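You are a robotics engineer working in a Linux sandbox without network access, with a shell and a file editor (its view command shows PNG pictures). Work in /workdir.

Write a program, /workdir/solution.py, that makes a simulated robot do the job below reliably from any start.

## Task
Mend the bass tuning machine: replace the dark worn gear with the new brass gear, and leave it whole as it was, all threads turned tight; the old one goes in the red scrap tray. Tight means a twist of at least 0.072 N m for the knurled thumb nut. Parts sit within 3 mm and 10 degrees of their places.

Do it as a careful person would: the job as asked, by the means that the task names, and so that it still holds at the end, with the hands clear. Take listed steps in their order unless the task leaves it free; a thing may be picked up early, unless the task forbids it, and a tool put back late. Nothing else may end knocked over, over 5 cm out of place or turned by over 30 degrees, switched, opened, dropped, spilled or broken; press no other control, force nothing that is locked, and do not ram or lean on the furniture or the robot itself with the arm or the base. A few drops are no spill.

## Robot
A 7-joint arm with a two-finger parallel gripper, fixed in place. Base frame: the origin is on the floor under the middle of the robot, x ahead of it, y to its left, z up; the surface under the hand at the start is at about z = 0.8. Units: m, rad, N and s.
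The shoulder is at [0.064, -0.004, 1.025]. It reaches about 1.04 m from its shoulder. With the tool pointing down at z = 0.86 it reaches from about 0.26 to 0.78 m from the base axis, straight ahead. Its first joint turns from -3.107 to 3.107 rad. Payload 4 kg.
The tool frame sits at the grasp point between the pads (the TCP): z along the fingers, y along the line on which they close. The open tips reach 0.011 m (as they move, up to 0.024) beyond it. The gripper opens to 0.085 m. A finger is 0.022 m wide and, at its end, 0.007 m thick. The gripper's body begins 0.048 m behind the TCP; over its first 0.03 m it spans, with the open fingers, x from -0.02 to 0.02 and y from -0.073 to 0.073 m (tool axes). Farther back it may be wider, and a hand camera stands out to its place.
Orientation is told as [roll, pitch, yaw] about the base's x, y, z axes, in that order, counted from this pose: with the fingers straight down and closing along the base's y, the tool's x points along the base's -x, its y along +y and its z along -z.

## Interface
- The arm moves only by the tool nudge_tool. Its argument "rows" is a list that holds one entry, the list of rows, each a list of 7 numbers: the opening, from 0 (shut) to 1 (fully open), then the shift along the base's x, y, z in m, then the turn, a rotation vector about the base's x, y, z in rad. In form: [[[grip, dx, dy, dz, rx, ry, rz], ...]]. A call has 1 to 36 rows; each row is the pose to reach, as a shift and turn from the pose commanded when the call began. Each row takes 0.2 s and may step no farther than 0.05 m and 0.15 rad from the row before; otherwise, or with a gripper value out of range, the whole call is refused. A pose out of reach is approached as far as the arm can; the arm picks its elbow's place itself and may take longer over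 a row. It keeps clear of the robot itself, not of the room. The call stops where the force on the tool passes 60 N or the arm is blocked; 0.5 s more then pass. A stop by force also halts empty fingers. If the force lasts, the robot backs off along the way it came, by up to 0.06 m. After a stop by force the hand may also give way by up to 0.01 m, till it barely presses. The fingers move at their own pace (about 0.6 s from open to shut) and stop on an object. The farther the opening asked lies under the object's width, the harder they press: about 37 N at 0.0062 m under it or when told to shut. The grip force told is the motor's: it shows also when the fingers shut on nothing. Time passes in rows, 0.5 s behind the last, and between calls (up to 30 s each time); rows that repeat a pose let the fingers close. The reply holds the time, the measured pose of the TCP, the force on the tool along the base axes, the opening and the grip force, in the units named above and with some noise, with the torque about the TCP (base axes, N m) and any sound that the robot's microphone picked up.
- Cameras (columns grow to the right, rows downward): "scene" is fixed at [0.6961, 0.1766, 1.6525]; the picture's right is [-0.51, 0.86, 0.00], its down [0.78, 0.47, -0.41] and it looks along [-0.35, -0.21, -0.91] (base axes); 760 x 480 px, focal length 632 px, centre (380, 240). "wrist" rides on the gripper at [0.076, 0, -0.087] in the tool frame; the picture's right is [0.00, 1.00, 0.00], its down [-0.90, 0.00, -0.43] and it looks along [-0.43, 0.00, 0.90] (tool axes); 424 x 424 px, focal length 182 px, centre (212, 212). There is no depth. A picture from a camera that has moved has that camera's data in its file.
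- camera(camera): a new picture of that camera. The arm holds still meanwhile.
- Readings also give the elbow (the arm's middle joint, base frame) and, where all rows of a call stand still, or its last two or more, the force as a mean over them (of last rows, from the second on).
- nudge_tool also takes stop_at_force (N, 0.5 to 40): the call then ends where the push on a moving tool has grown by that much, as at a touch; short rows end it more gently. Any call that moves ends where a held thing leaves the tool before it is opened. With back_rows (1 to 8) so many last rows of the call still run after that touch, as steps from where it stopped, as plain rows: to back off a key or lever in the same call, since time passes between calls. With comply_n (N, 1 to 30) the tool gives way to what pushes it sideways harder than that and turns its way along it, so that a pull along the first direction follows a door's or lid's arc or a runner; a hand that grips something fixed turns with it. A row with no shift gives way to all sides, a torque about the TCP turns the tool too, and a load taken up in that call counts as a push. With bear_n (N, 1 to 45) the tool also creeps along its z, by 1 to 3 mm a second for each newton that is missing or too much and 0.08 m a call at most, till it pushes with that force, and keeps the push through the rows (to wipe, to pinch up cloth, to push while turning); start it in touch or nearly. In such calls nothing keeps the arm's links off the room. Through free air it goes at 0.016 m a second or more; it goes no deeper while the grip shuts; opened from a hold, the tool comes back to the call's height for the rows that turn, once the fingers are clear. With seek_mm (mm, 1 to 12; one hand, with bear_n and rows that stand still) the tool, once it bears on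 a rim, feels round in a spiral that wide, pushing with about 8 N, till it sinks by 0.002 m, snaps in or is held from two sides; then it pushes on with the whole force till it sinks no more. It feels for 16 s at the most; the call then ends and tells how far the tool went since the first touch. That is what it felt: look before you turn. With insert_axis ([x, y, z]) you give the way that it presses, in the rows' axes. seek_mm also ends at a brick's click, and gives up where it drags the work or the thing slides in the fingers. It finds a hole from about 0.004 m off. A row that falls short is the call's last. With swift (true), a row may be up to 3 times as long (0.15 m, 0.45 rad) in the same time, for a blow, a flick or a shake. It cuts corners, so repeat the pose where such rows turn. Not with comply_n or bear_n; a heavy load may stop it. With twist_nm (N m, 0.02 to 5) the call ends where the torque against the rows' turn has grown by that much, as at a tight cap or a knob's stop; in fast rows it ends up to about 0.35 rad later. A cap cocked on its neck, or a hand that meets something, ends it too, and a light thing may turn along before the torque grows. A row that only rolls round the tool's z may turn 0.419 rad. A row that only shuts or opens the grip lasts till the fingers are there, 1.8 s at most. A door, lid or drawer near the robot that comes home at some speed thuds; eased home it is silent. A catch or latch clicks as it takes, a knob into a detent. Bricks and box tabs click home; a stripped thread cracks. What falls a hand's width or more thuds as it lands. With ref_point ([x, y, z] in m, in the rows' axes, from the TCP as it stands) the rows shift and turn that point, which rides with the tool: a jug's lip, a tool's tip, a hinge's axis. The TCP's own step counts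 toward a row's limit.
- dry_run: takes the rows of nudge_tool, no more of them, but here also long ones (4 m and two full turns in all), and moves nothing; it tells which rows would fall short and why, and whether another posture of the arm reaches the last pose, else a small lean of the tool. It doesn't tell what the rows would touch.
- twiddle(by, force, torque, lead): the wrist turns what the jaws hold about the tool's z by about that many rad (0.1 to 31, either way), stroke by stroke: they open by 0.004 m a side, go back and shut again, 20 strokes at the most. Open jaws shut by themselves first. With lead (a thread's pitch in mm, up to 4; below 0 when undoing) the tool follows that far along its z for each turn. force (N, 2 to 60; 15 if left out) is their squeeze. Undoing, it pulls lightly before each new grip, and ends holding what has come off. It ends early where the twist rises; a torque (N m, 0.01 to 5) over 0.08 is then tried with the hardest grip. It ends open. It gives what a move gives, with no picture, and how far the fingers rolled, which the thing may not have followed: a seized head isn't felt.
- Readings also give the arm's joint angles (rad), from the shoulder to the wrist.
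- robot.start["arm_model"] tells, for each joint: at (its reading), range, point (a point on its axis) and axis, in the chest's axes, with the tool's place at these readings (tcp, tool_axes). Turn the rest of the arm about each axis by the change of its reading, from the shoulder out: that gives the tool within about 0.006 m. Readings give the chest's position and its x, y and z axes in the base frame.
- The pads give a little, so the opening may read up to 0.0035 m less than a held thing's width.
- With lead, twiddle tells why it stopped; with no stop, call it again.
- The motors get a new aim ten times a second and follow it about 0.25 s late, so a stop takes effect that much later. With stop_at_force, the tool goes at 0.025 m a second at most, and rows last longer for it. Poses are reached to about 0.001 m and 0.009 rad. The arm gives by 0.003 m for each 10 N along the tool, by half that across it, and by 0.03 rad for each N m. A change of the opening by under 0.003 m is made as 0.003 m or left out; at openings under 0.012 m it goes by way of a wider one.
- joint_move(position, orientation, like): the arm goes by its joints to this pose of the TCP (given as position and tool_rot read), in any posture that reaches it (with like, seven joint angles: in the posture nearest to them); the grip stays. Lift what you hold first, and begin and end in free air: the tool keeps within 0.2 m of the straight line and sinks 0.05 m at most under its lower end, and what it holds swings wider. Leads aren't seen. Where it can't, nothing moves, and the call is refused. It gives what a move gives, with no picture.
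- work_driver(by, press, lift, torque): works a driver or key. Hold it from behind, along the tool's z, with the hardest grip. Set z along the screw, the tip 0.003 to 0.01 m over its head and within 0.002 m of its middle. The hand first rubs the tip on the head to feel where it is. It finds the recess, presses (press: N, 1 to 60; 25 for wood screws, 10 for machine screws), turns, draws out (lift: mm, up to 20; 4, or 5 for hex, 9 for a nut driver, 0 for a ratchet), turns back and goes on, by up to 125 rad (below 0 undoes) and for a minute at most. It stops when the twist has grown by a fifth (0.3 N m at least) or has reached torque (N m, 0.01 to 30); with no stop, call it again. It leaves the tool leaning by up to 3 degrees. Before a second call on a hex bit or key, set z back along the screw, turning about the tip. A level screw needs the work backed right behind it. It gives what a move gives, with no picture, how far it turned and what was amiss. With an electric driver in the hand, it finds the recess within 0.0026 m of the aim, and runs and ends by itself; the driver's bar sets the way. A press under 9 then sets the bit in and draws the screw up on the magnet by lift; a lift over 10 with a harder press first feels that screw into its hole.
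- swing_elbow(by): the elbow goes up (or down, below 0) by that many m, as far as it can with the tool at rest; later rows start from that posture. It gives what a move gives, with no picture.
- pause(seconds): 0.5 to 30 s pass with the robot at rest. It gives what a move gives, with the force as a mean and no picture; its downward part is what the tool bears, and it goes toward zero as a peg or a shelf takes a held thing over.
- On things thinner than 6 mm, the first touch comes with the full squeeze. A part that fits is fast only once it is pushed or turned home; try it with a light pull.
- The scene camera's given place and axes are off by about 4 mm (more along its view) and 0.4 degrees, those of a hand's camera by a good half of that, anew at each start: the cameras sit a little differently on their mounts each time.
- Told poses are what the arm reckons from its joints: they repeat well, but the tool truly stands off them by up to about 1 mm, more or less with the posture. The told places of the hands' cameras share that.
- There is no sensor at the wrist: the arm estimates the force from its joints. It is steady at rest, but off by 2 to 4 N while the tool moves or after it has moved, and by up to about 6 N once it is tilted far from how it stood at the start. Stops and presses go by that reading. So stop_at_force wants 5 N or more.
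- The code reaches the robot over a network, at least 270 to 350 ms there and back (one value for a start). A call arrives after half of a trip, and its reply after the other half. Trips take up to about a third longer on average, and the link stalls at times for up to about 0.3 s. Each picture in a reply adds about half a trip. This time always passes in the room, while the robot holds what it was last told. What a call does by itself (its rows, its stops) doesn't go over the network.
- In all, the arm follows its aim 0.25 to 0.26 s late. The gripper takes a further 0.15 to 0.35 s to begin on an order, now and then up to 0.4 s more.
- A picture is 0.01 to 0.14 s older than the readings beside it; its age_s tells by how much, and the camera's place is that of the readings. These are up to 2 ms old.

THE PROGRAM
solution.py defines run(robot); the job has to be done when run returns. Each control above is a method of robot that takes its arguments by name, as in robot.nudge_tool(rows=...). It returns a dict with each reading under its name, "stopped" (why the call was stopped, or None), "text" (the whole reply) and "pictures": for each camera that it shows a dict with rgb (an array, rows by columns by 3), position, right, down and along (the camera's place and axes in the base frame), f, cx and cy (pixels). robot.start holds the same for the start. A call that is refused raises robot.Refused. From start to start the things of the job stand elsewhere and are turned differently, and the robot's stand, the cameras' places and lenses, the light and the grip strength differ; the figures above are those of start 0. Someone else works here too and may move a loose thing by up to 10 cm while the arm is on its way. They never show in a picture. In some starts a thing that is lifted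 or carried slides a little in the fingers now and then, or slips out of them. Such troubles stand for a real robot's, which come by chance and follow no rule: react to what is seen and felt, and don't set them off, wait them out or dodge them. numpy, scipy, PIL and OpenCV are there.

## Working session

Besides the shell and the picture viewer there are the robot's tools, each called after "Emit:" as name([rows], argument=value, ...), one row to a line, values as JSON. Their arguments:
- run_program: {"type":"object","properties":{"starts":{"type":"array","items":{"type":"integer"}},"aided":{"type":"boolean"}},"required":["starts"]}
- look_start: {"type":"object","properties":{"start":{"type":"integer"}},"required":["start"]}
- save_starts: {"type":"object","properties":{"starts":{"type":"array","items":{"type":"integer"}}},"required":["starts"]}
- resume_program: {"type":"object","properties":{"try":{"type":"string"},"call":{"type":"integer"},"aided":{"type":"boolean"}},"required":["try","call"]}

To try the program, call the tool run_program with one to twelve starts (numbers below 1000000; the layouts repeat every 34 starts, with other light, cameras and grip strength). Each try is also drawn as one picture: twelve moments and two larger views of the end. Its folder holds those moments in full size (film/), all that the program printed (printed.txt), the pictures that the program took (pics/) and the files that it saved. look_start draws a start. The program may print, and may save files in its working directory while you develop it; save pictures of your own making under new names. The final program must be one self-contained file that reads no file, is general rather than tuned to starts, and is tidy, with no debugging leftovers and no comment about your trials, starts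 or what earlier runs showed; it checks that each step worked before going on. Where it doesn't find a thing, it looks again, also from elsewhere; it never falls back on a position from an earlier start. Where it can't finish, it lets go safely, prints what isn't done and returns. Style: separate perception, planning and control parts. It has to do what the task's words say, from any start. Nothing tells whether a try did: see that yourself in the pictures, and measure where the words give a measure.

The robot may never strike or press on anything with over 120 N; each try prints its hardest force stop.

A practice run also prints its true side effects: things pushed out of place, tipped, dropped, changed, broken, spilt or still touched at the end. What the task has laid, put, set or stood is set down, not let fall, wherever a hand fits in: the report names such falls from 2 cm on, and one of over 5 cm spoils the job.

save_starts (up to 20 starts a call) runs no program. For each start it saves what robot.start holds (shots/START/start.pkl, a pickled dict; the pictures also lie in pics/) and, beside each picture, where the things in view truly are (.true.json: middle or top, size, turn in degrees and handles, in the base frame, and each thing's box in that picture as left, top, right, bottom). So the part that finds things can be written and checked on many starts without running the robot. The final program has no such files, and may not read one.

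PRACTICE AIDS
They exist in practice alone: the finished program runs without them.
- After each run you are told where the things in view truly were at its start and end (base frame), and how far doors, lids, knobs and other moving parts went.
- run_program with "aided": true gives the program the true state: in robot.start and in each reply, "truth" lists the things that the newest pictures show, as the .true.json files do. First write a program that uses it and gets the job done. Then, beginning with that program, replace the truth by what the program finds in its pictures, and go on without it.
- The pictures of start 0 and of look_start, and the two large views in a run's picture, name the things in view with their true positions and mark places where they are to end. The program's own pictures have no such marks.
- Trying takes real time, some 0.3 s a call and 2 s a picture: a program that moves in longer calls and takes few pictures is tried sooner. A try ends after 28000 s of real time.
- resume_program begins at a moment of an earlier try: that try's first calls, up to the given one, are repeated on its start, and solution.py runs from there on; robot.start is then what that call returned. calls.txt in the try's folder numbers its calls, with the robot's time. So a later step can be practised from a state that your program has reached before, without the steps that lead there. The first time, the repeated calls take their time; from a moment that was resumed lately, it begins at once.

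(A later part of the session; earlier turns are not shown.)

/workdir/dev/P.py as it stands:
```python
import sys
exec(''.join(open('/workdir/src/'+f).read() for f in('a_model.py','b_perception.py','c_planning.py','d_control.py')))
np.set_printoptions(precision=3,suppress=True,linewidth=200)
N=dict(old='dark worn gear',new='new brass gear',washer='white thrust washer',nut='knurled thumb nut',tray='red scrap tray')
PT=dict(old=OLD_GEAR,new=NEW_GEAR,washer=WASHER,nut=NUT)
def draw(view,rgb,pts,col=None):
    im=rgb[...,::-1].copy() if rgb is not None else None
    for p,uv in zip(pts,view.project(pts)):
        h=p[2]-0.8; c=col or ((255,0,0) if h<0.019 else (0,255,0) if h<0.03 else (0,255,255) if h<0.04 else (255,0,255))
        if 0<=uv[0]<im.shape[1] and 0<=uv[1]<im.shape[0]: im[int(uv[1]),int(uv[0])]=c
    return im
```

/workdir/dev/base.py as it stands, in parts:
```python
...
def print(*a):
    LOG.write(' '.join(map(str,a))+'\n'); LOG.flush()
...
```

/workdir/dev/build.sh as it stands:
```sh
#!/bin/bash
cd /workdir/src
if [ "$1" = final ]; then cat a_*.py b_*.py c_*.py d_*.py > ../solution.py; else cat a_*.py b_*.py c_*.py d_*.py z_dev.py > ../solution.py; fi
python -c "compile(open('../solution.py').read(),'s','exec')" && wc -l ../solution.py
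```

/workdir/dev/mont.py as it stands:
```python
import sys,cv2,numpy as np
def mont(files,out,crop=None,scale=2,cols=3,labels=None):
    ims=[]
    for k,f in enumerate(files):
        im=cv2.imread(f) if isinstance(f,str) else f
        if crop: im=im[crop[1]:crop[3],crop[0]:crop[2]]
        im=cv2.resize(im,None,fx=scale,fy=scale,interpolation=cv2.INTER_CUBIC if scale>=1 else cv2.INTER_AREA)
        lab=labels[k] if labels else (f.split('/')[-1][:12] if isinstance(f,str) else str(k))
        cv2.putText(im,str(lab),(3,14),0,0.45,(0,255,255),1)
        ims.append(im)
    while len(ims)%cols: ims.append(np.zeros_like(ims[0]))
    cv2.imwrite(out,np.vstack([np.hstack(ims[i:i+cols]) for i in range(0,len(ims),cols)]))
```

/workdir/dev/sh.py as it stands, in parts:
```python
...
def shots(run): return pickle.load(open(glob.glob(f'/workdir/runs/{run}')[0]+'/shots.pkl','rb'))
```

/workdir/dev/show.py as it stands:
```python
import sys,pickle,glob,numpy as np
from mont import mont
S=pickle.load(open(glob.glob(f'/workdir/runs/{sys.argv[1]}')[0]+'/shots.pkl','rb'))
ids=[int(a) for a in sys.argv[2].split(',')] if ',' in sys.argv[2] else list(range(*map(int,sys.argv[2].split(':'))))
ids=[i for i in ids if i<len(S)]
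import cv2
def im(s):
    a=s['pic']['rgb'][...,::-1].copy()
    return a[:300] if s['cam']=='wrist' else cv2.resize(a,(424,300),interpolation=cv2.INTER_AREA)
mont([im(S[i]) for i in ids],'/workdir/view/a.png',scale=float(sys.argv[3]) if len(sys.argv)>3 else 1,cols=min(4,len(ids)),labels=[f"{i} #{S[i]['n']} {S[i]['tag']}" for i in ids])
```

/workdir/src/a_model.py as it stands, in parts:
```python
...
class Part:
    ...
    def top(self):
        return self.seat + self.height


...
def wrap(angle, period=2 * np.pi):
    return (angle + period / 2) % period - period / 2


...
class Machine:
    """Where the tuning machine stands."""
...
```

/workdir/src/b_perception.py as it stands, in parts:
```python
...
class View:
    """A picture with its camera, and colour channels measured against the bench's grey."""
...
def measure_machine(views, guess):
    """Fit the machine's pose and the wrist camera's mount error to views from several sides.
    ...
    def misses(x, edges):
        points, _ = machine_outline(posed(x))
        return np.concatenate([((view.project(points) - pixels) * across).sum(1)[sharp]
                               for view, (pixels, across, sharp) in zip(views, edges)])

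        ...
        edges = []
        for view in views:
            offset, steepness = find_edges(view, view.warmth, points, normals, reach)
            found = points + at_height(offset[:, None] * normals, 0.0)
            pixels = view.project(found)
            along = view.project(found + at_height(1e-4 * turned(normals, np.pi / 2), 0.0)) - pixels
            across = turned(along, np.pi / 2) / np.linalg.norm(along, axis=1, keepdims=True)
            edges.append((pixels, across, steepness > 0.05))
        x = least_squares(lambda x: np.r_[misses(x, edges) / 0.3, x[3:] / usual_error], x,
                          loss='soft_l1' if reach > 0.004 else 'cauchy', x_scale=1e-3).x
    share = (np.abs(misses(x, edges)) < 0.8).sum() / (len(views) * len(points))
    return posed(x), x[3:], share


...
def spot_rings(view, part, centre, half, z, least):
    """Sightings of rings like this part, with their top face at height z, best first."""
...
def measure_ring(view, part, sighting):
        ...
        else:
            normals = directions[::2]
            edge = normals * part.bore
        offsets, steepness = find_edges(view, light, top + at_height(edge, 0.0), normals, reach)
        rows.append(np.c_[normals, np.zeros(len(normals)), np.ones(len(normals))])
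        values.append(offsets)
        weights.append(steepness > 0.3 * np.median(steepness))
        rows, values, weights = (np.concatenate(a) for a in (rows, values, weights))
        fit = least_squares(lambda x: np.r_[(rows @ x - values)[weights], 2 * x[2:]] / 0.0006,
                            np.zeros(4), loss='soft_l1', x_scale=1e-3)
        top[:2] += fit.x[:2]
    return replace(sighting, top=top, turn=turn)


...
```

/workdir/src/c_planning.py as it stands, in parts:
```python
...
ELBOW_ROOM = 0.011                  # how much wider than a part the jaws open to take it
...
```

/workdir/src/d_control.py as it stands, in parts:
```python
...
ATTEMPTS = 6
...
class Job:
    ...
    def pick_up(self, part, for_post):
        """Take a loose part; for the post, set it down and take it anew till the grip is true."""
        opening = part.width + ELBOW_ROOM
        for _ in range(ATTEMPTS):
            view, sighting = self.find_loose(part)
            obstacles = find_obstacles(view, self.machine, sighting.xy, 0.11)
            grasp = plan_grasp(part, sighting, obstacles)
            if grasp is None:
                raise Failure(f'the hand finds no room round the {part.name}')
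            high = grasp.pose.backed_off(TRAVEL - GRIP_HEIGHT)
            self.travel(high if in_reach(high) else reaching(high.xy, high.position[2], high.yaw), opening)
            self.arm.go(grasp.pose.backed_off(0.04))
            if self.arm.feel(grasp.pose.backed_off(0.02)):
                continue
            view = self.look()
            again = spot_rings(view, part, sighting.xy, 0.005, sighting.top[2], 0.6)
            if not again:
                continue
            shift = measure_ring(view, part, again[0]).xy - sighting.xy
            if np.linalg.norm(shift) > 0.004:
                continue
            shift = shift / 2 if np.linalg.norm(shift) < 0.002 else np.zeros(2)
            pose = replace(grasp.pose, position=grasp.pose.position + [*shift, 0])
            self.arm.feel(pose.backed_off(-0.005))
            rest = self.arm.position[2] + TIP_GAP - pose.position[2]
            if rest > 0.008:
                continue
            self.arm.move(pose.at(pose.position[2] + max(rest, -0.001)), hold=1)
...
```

```bash
cd /workdir/dev; cat > lg.sh <<'E'
#!/bin/bash
# lg.sh run from to : log lines between two call numbers
awk -v a=$2 -v b=$3 '{ if (match($0,/^ +#[0-9]+/)) n=substr($1,2)+0; if (n>=a && n<=b) print }' /workdir/runs/$1/log.txt | sed "s/stopped in row/ST/; s/: the force on.*//; s/{'stop_at_force': \(.\)}/f\1/; s/nudge //; s/, /,/g" | cut -c1-${4:-210}
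E
./lg.sh 013_start10 88 135; ./lg.sh 013_start0 28 36
```

```text
    #88 SHOT15 wrist old[0.728,0.076,0.808]/-90/0 new[0.534,-0.141,0.881]/0/17 washer[0.611,-0.056,0.803]/-100/0 nut[0.606,-0.137,0.805]/-95/0 tray[0.729,0.075,0.81]/-80/0
  = plan_parking [ 0.6205 -0.2159]
    #89  t 390.6 [0.6139,-0.216,0.9047] [0.002,0.297,-3.075] F [-1.1,0.9,0.7] w 0.0277 27.1   
    #90  t 392.0 [0.613,-0.2156,0.8625] [-0.002,0.302,-3.077] F [-0.6,0.5,0.8] w 0.0277 27.0   
    #91 f5 t 397.1 [0.6141,-0.2159,0.8268] [-0.002,0.302,-3.079] F [-0.6,-0.4,2.4] w 0.0277 26.4  ST 21
    #92  t 399.2 [0.6142,-0.216,0.8268] [-0.002,0.302,-3.079] F [-0.4,-0.5,2.0] w 0.0392 0.0   
    #93  t 401.7 [0.6035,-0.2172,0.8602] [-0.002,0.302,-3.079] F [0.1,0.9,1.1] w 0.0392 0.1   
    #94  t 402.9 [0.5887,-0.2177,0.906] [-0.002,0.304,-3.079] F [0.6,1.3,0.3] w 0.0392 0.0   
>>> find_loose [brass gear]
    #95  t 405.2 [0.5497,-0.1883,0.9056] [0.003,0.0,2.772] F [-0.4,0.5,0.3] w 0.0392 0.0   
    #96 SHOT16 wrist old[0.728,0.076,0.808]/-90/0 new[0.626,-0.215,0.805]/0/0 washer[0.611,-0.056,0.803]/-100/0 nut[0.606,-0.137,0.805]/-95/0 tray[0.729,0.075,0.81]/-80/0
  = spot_rings [S([ 0.6265 -0.2149  0.8096] 0 1.00)]
  = measure_ring S([ 0.6263 -0.215   0.8096] 3 1.00)
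  = find_loose [S([ 0.6263 -0.215   0.8096] 3 1.00)]
  = plan_grasp G(P([ 0.6263 -0.215   0.8258] 3.19 [ 0. -0.]) True)
    #97  t 408.1 [0.6252,-0.2155,0.9069] [0.005,0.002,-3.094] F [0.1,1.0,0.3] w 0.0392 0.0   
    #98  t 409.4 [0.6262,-0.2155,0.8651] [0.004,0.0,-3.094] F [-0.8,0.8,1.4] w 0.0392 0.1   
    #99 f5 t 412.4 [0.626,-0.2152,0.846] [0.004,0.0,-3.094] F [-1.3,2.3,1.5] w 0.0392 0.0   
    #100 SHOT17 wrist old[0.728,0.076,0.808]/-90/0 new[0.626,-0.215,0.805]/0/0 washer[0.611,-0.056,0.803]/-100/0 nut[0.606,-0.137,0.805]/-95/0 tray[0.729,0.075,0.81]/-80/0
  = spot_rings [S([ 0.6263 -0.219   0.8096] 0 1.00)]
  = measure_ring S([ 0.6268 -0.2202  0.8096] 4 1.00)
>>> find_loose [brass gear]
    #101  t 415.5 [0.6265,-0.2148,0.8818] [0.004,0.002,-3.094] F [-0.1,0.5,0.8] w 0.0392 0.1   
    #102  t 416.6 [0.6258,-0.2152,0.9054] [0.004,0.002,-3.094] F [0.1,2.1,-0.6] w 0.0392 0.1   
    #103  t 418.8 [0.5555,-0.1876,0.905] [0.002,-0.002,2.779] F [0.3,1.9,0.9] w 0.0392 0.1   
    #104 SHOT18 wrist old[0.728,0.076,0.808]/-90/0 new[0.626,-0.215,0.805]/0/0 washer[0.611,-0.056,0.803]/-100/0 nut[0.606,-0.137,0.805]/-95/0 tray[0.729,0.075,0.81]/-80/0
  = spot_rings [S([ 0.6263 -0.215   0.8096] 0 1.00)]
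  = measure_ring S([ 0.6262 -0.2153  0.8096] 4 1.00)
  = find_loose [S([ 0.6262 -0.2153  0.8096] 4 1.00)]
  = plan_grasp G(P([ 0.6262 -0.2153  0.8258] 3.22 [ 0. -0.]) True)
    #105  t 421.8 [0.6262,-0.2153,0.9055] [0.002,-0.002,-3.068] F [-0.5,1.7,1.3] w 0.0392 0.2   
    #106  t 423.0 [0.6257,-0.2158,0.8661] [0.002,-0.002,-3.068] F [-0.2,2.3,1.0] w 0.0392 0.0   
    #107 f5 t 426.3 [0.6264,-0.216,0.8458] [0.002,-0.002,-3.068] F [0.0,2.1,0.4] w 0.0392 0.1   
    #108 SHOT19 wrist old[0.728,0.076,0.808]/-90/0 new[0.626,-0.215,0.805]/0/0 washer[0.611,-0.056,0.803]/-100/0 nut[0.606,-0.137,0.805]/-95/0 tray[0.729,0.075,0.81]/-80/0
  = spot_rings [S([ 0.6262 -0.2193  0.8096] 0 1.00)]
  = measure_ring S([ 0.627  -0.2202  0.8096] 5 1.00)
>>> find_loose [brass gear]
    #109  t 430.2 [0.6258,-0.2154,0.88] [0.002,0.0,-3.068] F [0.7,1.3,0.0] w 0.0392 0.1   
    #110  t 431.2 [0.626,-0.2151,0.9057] [0.002,0.0,-3.068] F [-0.5,0.9,0.1] w 0.0392 0.0   
    #111  t 433.7 [0.5558,-0.1874,0.9061] [0.002,-0.002,2.782] F [-0.7,2.0,0.8] w 0.0392 0.1   
    #112 SHOT20 wrist old[0.728,0.076,0.808]/-90/0 new[0.626,-0.215,0.805]/0/0 washer[0.611,-0.056,0.803]/-100/0 nut[0.606,-0.137,0.805]/-95/0 tray[0.729,0.075,0.81]/-80/0
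  = spot_rings [S([ 0.6262 -0.2153  0.8096] 0 1.00)]
  = measure_ring S([ 0.6264 -0.2156  0.8096] 4 1.00)
  = find_loose [S([ 0.6264 -0.2156  0.8096] 4 1.00)]
  = plan_grasp G(P([ 0.6264 -0.2156  0.8258] 3.20 [ 0. -0.]) True)
    #113  t 436.2 [0.6264,-0.2157,0.905] [0.0,-0.004,-3.08] F [-1.4,1.2,-0.3] w 0.0392 0.2   
    #114  t 437.5 [0.6262,-0.2155,0.866] [0.002,-0.004,-3.082] F [-0.5,2.0,0.9] w 0.0392 0.0   
    #115 f5 t 440.8 [0.627,-0.2154,0.8458] [0.002,-0.002,-3.082] F [-0.6,2.4,0.5] w 0.0392 0.0   
    #116 SHOT21 wrist old[0.728,0.076,0.808]/-90/0 new[0.626,-0.215,0.805]/0/0 washer[0.611,-0.056,0.803]/-100/0 nut[0.606,-0.137,0.805]/-95/0 tray[0.729,0.075,0.81]/-80/0
  = spot_rings [S([ 0.6264 -0.2196  0.8096] 0 1.00)]
  = measure_ring S([ 0.627  -0.2199  0.8096] 4 1.00)
>>> find_loose [brass gear]
    #117  t 444.6 [0.6265,-0.2157,0.881] [0.002,-0.002,-3.082] F [-0.3,1.2,0.0] w 0.0392 0.1   
    #118  t 445.6 [0.6256,-0.2152,0.9048] [0.002,-0.002,-3.082] F [-0.4,1.4,-0.7] w 0.0392 0.2   
    #119  t 447.4 [0.5543,-0.1887,0.9053] [0.003,-0.002,2.773] F [1.4,0.5,-0.2] w 0.0392 0.0   
    #120 SHOT22 wrist old[0.728,0.076,0.808]/-90/0 new[0.626,-0.215,0.805]/0/0 washer[0.611,-0.056,0.803]/-100/0 nut[0.606,-0.137,0.805]/-95/0 tray[0.729,0.075,0.81]/-80/0
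  = spot_rings [S([ 0.6264 -0.2156  0.8096] 0 1.00)]
  = measure_ring S([ 0.6265 -0.2153  0.8096] 3 1.00)
  = find_loose [S([ 0.6265 -0.2153  0.8096] 3 1.00)]
  = plan_grasp G(P([ 0.6265 -0.2153  0.8258] 3.20 [ 0. -0.]) True)
    #121  t 449.7 [0.6259,-0.2149,0.9045] [-0.003,-0.006,-3.084] F [0.3,1.3,0.7] w 0.0392 0.0   
    #122  t 451.0 [0.6267,-0.2161,0.866] [0.004,-0.002,-3.084] F [-0.4,1.4,0.2] w 0.0392 0.0   
    #123 f5 t 454.4 [0.6269,-0.2155,0.846] [0.004,-0.002,-3.084] F [-0.1,1.3,0.0] w 0.0392 0.1   
    #124 SHOT23 wrist old[0.728,0.076,0.808]/-90/0 new[0.626,-0.215,0.805]/0/0 washer[0.611,-0.056,0.803]/-100/0 nut[0.606,-0.137,0.805]/-95/0 tray[0.729,0.075,0.81]/-80/0
  = spot_rings [S([ 0.6265 -0.2193  0.8096] 0 1.00)]
  = measure_ring S([ 0.6268 -0.2202  0.8096] 5 1.00)
>>> find_loose [brass gear]
    #125  t 457.4 [0.6265,-0.2159,0.8817] [0.005,0.0,-3.084] F [-0.4,1.2,1.0] w 0.0392 0.0   
    #126  t 458.4 [0.6268,-0.2154,0.9055] [0.004,0.0,-3.084] F [-0.8,2.8,1.2] w 0.0392 0.1   
    #127  t 460.3 [0.555,-0.1886,0.9058] [0.006,-0.002,2.779] F [-0.6,1.9,-0.1] w 0.0392 0.1   
    #128 SHOT24 wrist old[0.728,0.076,0.808]/-90/0 new[0.626,-0.215,0.805]/0/0 washer[0.611,-0.056,0.803]/-100/0 nut[0.606,-0.137,0.805]/-95/0 tray[0.729,0.075,0.81]/-80/0
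  = spot_rings [S([ 0.6265 -0.2153  0.8096] 0 1.00)]
  = measure_ring S([ 0.6262 -0.2154  0.8096] 4 1.00)
  = find_loose [S([ 0.6262 -0.2154  0.8096] 4 1.00)]
  = plan_grasp G(P([ 0.6262 -0.2154  0.8258] 3.21 [ 0. -0.]) True)
    #129  t 463.3 [0.6265,-0.2168,0.906] [0.005,-0.004,-3.074] F [-0.5,1.0,0.3] w 0.0392 0.0   
    #130  t 465.3 [0.6267,-0.2147,0.8663] [0.005,-0.004,-3.074] F [-0.2,1.3,0.3] w 0.0392 0.0   
    #131 f5 t 468.6 [0.6265,-0.2145,0.8453] [0.005,-0.005,-3.074] F [0.2,1.3,-0.3] w 0.0392 0.0   
    #132 SHOT25 wrist old[0.728,0.076,0.808]/-90/0 new[0.626,-0.215,0.805]/0/0 washer[0.611,-0.056,0.803]/-100/0 nut[0.606,-0.137,0.805]/-95/0 tray[0.729,0.075,0.81]/-80/0
  = spot_rings [S([ 0.6262 -0.2194  0.8096] 0 1.00)]
  = measure_ring S([ 0.6269 -0.2203  0.8096] 2 1.00)
!! pick_up Failure('the brass gear could not be picked up')
!! fit Failure('the brass gear could not be picked up')
> stand_clear []
    #133  t 471.7 [0.627,-0.2146,0.8805] [0.005,-0.004,-3.074] F [-1.2,1.2,0.5] w 0.0392 0.1   
    #134  t 472.7 [0.6265,-0.2151,0.9059] [0.005,-0.004,-3.074] F [-0.1,1.5,0.8] w 0.0392 0.1   
    #135  t 474.7 [0.5646,-0.1396,1.021] [0.005,0.003,2.871] F [-1.3,1.1,1.3] w 0.0853 0.1   
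    #28  t 188.4 [0.5649,-0.0296,0.8889] [0.002,-0.002,0.335] F [0.3,-0.1,-0.7] w 0.028 0.1   
    #29 twidd {'by': -25.0,'lead': -0.8,'force': 20} t 238.4 [0.5648,-0.0299,0.8947] [-0.009,-0.003,0.328] F [0.3,-0.2,-1.3] w 0.0179 36.7 -9.425 it has come off its thread and is still held 
    #30  t 240.1 [0.5648,-0.0299,0.8947] [-0.009,-0.003,0.328] F [0.3,-0.2,-1.3] w 0.0179 36.8   
    #31  t 241.5 [0.5651,-0.0298,0.9056] [-0.009,-0.003,0.328] F [-1.3,-1.1,-0.9] w 0.0179 36.6   
>> park [thumb nut]
    #32  t 245.8 [0.4382,-0.0313,0.9057] [0.007,-0.005,-2.03] F [0.0,0.3,-0.3] w 0.0 29.2  ST 18: the held thing left the tool; the commanded pose is 
!! park Dropped()
>> after_drop [thumb nut]
    #33 pause {'seconds': 1.5} t 248.1 [0.4384,-0.0313,0.9057] [0.005,-0.005,-2.026] F [1.1,-0.1,-0.1] w 0.0 30.2   
    #34  t 250.2 [0.4384,-0.0313,0.9057] [0.005,-0.005,-2.026] F [1.1,-0.1,-0.1] w 0.0288 0.0   
>> pick_up [thumb nut False]
>>> find_loose [thumb nut]
    #35  t 252.9 [0.3623,-0.0242,0.9055] [0.002,0.004,3.056] F [0.4,-1.0,1.0] w 0.0288 0.0   
    #36 SHOT8 wrist old[0.565,-0.03,0.849]/-90/0 new[0.499,-0.084,0.805]/79/0 washer[0.565,-0.03,0.856]/-89/0 nut[0.451,-0.031,0.805]/124/0 tray[0.572,0.146,0.81]/-122/0
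  = spot_rings [S([ 0.4512 -0.0303  0.8115] 0 1.00)]
  = measure_ring S([ 0.4507 -0.0308  0.8115] 0 1.00)
  = find_loose [S([ 0.4507 -0.0308  0.8115] 0 1.00)]
  = plan_grasp G(P([ 0.4507 -0.0308  0.8257] 3.06 [-0. -0.]) True)
```

```bash
cd /workdir/dev; grep -h "measure_machine" ../runs/013_start*/log.txt; ./lg.sh 013_start10 0 12;  ./lg.sh 013_start10 76 88; python show.py 013_start10 1,2,3,13,14,15,16,17
```

```text
  = measure_machine [M([ 0.5648 -0.0299] -0.2 0.8000) [ 0.0021 -0.0001  0.0028 -0.0075  0.0016  0.    ] 1.0000]
  = measure_machine [M([ 0.565  -0.0299] 180.0 0.8000) [ 0.0016 -0.0002  0.0026 -0.0065 -0.0004 -0.0004] 0.6744]
  = measure_machine [M([ 0.5648 -0.0299] -0.2 0.8005) [ 0.0021  0.0002  0.0023 -0.0075  0.0016  0.    ] 1.0000]
  = measure_machine [M([ 0.6159 -0.0805] 0.5 0.8000) [-0.0023  0.0017 -0.0033  0.0001 -0.0045  0.011 ] 0.9922]
  = measure_machine [M([ 0.616  -0.0805] 180.4 0.8000) [-0.0016  0.0017 -0.0035  0.0004 -0.0004  0.0098] 0.6589]
  = measure_machine [M([ 0.6159 -0.0805] 0.5 0.8002) [-0.0023  0.0018 -0.0035  0.0001 -0.0045  0.0109] 0.9922]
  = measure_machine [M([ 0.7153 -0.1299] 3.5 0.8000) [ 0.0011 -0.0023  0.0032 -0.0031 -0.0283  0.0552] 1.0000]
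  = measure_machine [M([ 0.7135 -0.1303] 180.1 0.8000) [ 0.0012 -0.0023  0.003  -0.0027 -0.0019 -0.0007] 0.5930]
  = measure_machine [M([ 0.7153 -0.1299] 3.5 0.8006) [ 0.0011 -0.002   0.0026 -0.0031 -0.0285  0.0555] 1.0000]
> find_machine []
    #1 SHOT0 scene old[0.715,-0.13,0.848]/-90/0 new[0.801,-0.297,0.805]/-9/0 washer[0.715,-0.13,0.856]/-90/0 nut[0.715,-0.13,0.864]/-90/0
  = spot_machines [M([ 0.706 -0.128] 0.0 0.8000) M([ 0.778 -0.248] 210.0 0.8000)]
>> confirm_machine [M([ 0.706 -0.128] 0.0 0.8000)]
    #2  t 5.6 [0.6918,-0.2022,1.0354] [0.058,-0.007,-1.772] F [-0.6,2.1,0.3] w 0.0853 0.1   
    #3  t 7.3 [0.691,-0.2031,0.9053] [0.0,0.0,-1.768] F [-0.2,1.9,0.6] w 0.0853 0.1   
    #4 SHOT1 wrist old[0.715,-0.13,0.848]/-90/0 new[0.801,-0.297,0.805]/-9/0 washer[0.715,-0.13,0.856]/-90/0 nut[0.715,-0.13,0.864]/-90/0 tray[0.729,0.075,0.81]/-80/0
  = spot_machines [M([ 0.71  -0.132] 0.0 0.8000)]
    #5  t 11.2 [0.6353,-0.1171,0.9046] [0.003,0.0,2.945] F [-0.1,0.3,0.0] w 0.0853 0.1   
    #6 SHOT2 wrist old[0.715,-0.13,0.848]/-90/0 new[0.801,-0.297,0.805]/-9/0 washer[0.715,-0.13,0.856]/-90/0 nut[0.715,-0.13,0.864]/-90/0 tray[0.729,0.075,0.81]/-80/0
    #7  t 15.1 [0.7249,-0.0585,0.9042] [0.0,-0.002,1.37] F [-1.3,1.9,0.4] w 0.0853 0.1   
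    #8 SHOT3 wrist old[0.715,-0.13,0.848]/-90/0 new[0.801,-0.297,0.805]/-9/0 washer[0.715,-0.13,0.856]/-90/0 nut[0.715,-0.13,0.864]/-90/0 tray[0.729,0.075,0.81]/-80/0
  = measure_machine [M([ 0.7153 -0.1299] 3.5 0.8000) [ 0.0011 -0.0023  0.0032 -0.0031 -0.0283  0.0552] 1.0000]
  = measure_machine [M([ 0.7135 -0.1303] 180.1 0.8000) [ 0.0012 -0.0023  0.003  -0.0027 -0.0019 -0.0007] 0.5930]
>>> feel_stack [0.0550]
    #9  t 19.6 [0.7149,-0.13,0.9045] [-0.002,-0.001,-3.08] F [-0.2,1.4,-0.9] w 0.0853 0.1   
    #10  t 22.3 [0.7151,-0.1298,0.905] [-0.001,-0.002,-3.084] F [-0.2,1.5,-0.9] w 0.0115 0.0   
    #11 f5 t 25.0 [0.715,-0.13,0.8943] [0.0,-0.002,-3.084] F [-0.8,1.1,0.9] w 0.0115 0.0  ST 9
  = feel_stack 0.0706
  = measure_machine [M([ 0.7153 -0.1299] 3.5 0.8006) [ 0.0011 -0.002   0.0026 -0.0031 -0.0285  0.0555] 1.0000]
  = confirm_machine True
> take_stock []
>> find_tray []
    #12 SHOT4 scene old[0.715,-0.13,0.848]/-90/0 new[0.801,-0.297,0.805]/-9/0 washer[0.715,-0.13,0.856]/-90/0 nut[0.715,-0.13,0.864]/-90/0 tray[0.729,0.075,0.81]/-80/0
  = spot_trays [[0.7243 0.0741] [1.0513 0.3021] [1.1143 0.3201]]
    #76  t 364.6 [0.7316,-0.2687,0.9054] [-0.002,0.091,2.763] F [1.3,0.6,0.4] w 0.0338 0.0   
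    #77 SHOT13 wrist old[0.728,0.076,0.808]/-90/0 new[0.801,-0.297,0.805]/-9/0 washer[0.611,-0.056,0.803]/-100/0 nut[0.606,-0.137,0.805]/-95/0
  = spot_rings [S([ 0.802  -0.2978  0.8096] 0 1.00)]
  = measure_ring S([ 0.8019 -0.2977  0.8096] -6 1.00)
  = find_loose [S([ 0.8019 -0.2977  0.8096] -6 1.00)]
  = plan_grasp G(P([ 0.7899 -0.2965  0.828 ] 3.04 [-0.03 -0.3 ]) False)
    #78  t 367.9 [0.7669,-0.2936,0.9043] [0.002,0.304,3.04] F [-0.7,1.5,1.1] w 0.0392 0.1   
    #79  t 369.9 [0.7781,-0.2955,0.8664] [0.002,0.304,3.04] F [-1.4,1.1,0.5] w 0.0392 0.1   
    #80 f5 t 373.2 [0.7845,-0.2963,0.8473] [0.002,0.304,3.04] F [0.1,1.1,1.8] w 0.0392 0.1   
    #81 SHOT14 wrist old[0.728,0.076,0.808]/-90/0 new[0.801,-0.297,0.805]/-9/0 washer[0.611,-0.056,0.803]/-100/0 nut[0.606,-0.137,0.805]/-95/0
  = spot_rings [S([ 0.8009 -0.3017  0.8096] 0 1.00)]
  = measure_ring S([ 0.8017 -0.3017  0.8096] -6 1.00)
    #82 f5 t 377.4 [0.7913,-0.2968,0.825] [0.002,0.304,3.04] F [-1.1,1.0,5.4] w 0.0392 0.0   
    #83  t 378.8 [0.7899,-0.2964,0.8268] [0.002,0.304,3.04] F [0.2,0.5,1.3] w 0.0392 0.1   
    #84  t 381.1 [0.7899,-0.2965,0.8269] [0.002,0.304,3.04] F [-0.2,0.6,1.7] w 0.0277 26.9   
    #85  t 383.6 [0.7791,-0.2959,0.8599] [0.002,0.304,3.04] F [-0.1,1.2,1.8] w 0.0277 27.1   
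    #86  t 385.6 [0.7662,-0.2935,0.904] [0.002,0.302,3.04] F [-0.2,0.1,1.3] w 0.0277 26.7   
>>> park [brass gear]
    #87  t 388.3 [0.5291,-0.1419,0.9057] [0.004,0.007,-3.08] F [0.1,2.5,1.2] w 0.0277 26.9   
    #88 SHOT15 wrist old[0.728,0.076,0.808]/-90/0 new[0.534,-0.141,0.881]/0/17 washer[0.611,-0.056,0.803]/-100/0 nut[0.606,-0.137,0.805]/-95/0 tray[0.729,0.075,0.81]/-80/0
  = plan_parking [ 0.6205 -0.2159]
```

View /workdir/view/a.png

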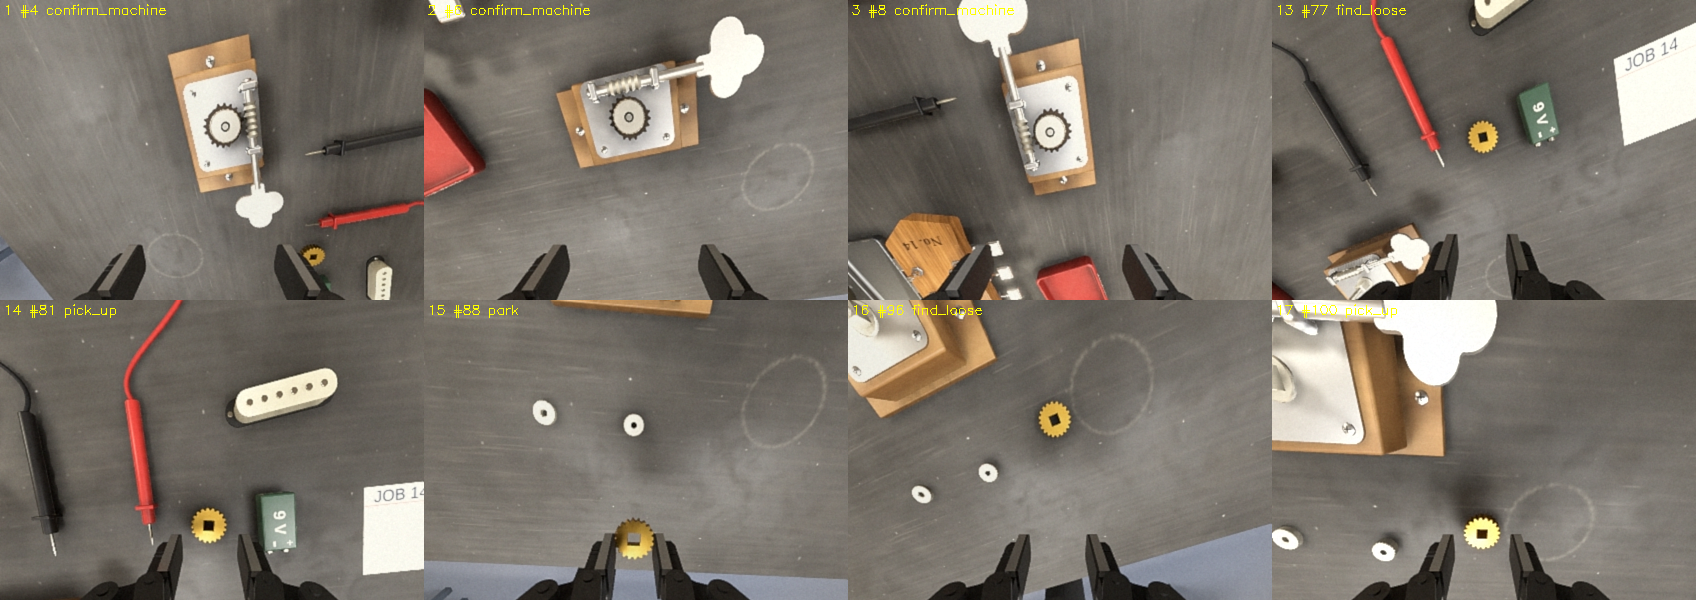

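```bash
cd /workdir/src; python - <<'E'
s=open('b_perception.py').read()
s=s.replace('''        x = least_squares(lambda x: np.r_[misses(x, edges) / 0.3, x[3:] / usual_error], x,
                          loss='soft_l1' if reach > 0.004 else 'cauchy', x_scale=1e-3).x
''','''        x = least_squares(lambda x: np.r_[np.arcsinh(misses(x, edges) / 0.3) / 2, x[3:] / usual_error],
                          x, x_scale=1e-3).x
''')
s=s.replace('''        fit = least_squares(lambda x: np.r_[(rows @ x - values)[weights], 2 * x[2:]] / 0.0006,
                            np.zeros(4), loss='soft_l1', x_scale=1e-3)
''','''        fit = least_squares(lambda x: np.r_[np.arcsinh((rows @ x - values)[weights] / 0.0008),
                                            x[2:] / 0.0003], np.zeros(4), x_scale=1e-3)
''')
open('b_perception.py','w').write(s)
s=open('d_control.py').read()
s=s.replace('''        opening = part.width + ELBOW_ROOM
        for _ in range(ATTEMPTS):
''','''        opening = part.width + ELBOW_ROOM
        for attempt in range(ATTEMPTS):
''')
s=s.replace("again = spot_rings(view, part, sighting.xy, 0.005, sighting.top[2], 0.6)","again = spot_rings(view, part, sighting.xy, 0.012, sighting.top[2], 0.6)")
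s=s.replace("if np.linalg.norm(shift) > 0.004:","if np.linalg.norm(shift) > 0.003 + 0.002 * attempt:")
open('d_control.py','w').write(s)
E
cd ../dev; cat > t6.py <<'E'
from P import *; from sh import *; import glob
for r in sorted(sum([glob.glob(f'/workdir/runs/{p}*') for p in sys.argv[1:]],[])):
    SS=pickle.load(open(r+'/shots.pkl','rb')) if 0 else shots(r.split('/')[-1])
    C=[s for s in SS if s['tag'] in('confirm_machine','mo1','mo2','mo0')][-3:]
    T=C[0]['truth'][N['old']]; m=np.array(T['centre'][:2]); th=np.radians(T['yaw']+90); V=[View(s['pic']) for s in C]
    o=''
    for d in ((0.004,-0.004,0.1),(-0.005,0.002,-0.1)):
        M,e,share=measure_machine(V,Machine(m+d[:2],th+d[2],0.8)); o+=f' {(M.post-m)*1e3} {np.degrees(wrap(M.heading-th)):.2f} {np.round(e*1e3,1)} {share:.2f} |'
    print(r[14:],o)
E
python t6.py 011 013; ./build.sh
```

```text
011_start1  [ 0.951 -0.488] -0.15 [-2.2  1.5 -3.4  1.7  1.7  0.9] 1.00 | [ 0.951 -0.488] -0.15 [-2.2  1.5 -3.4  1.7  1.7  0.9] 1.00 |
011_start10  [ 0.298 -0.29 ] 0.01 [ 1.4 -2.2  3.3 -2.5  0.2 -0.1] 1.00 | [ 0.298 -0.29 ] 0.01 [ 1.4 -2.2  3.3 -2.5  0.2 -0.1] 1.00 |
011_start18  [0.348 0.033] 0.04 [ 1.7  0.2 -3.8 -1.  -0.8 -0.4] 1.00 | [0.348 0.033] 0.04 [ 1.7  0.2 -3.8 -1.  -0.8 -0.4] 1.00 |
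011_start26  [-1.616 -0.165] 0.48 [ 1.1 -0.8  3.5  3.3 -0.3 -0.1] 1.00 | [-1.616 -0.165] 0.48 [ 1.1 -0.8  3.5  3.3 -0.3 -0.1] 1.00 |
011_start4  [ 0.202 -0.606] 0.07 [ 0.5  1.3  5.7 -2.4  0.  -0.2] 1.00 | [ 0.202 -0.606] 0.07 [ 0.5  1.3  5.7 -2.4  0.  -0.2] 1.00 |
011_start7  [ 0.032 -0.712] -0.05 [ 0.3  0.8 -0.7 -4.3 -0.  -0. ] 1.00 | [ 0.032 -0.712] -0.05 [ 0.3  0.8 -0.7 -4.3 -0.  -0. ] 1.00 |
013_start0  [-0.211  0.117] -0.15 [ 2.  -0.4  2.6 -5.4  0.8  0.2] 1.00 | [-0.211  0.117] -0.15 [ 2.  -0.4  2.6 -5.4  0.8  0.2] 1.00 |
013_start1  [ 0.882 -0.53 ] -0.11 [-2.3  1.7 -3.4 -0.1  0.   1.5] 0.99 | [ 0.882 -0.53 ] -0.11 [-2.3  1.7 -3.4 -0.1  0.   1.5] 0.99 |
013_start10  [ 0.417 -0.303] 0.00 [ 1.3 -2.3  3.1 -3.1 -1.5  0.3] 1.00 | [ 0.417 -0.303] 0.00 [ 1.3 -2.3  3.1 -3.1 -1.5  0.3] 1.00 |
1231 ../solution.py
```

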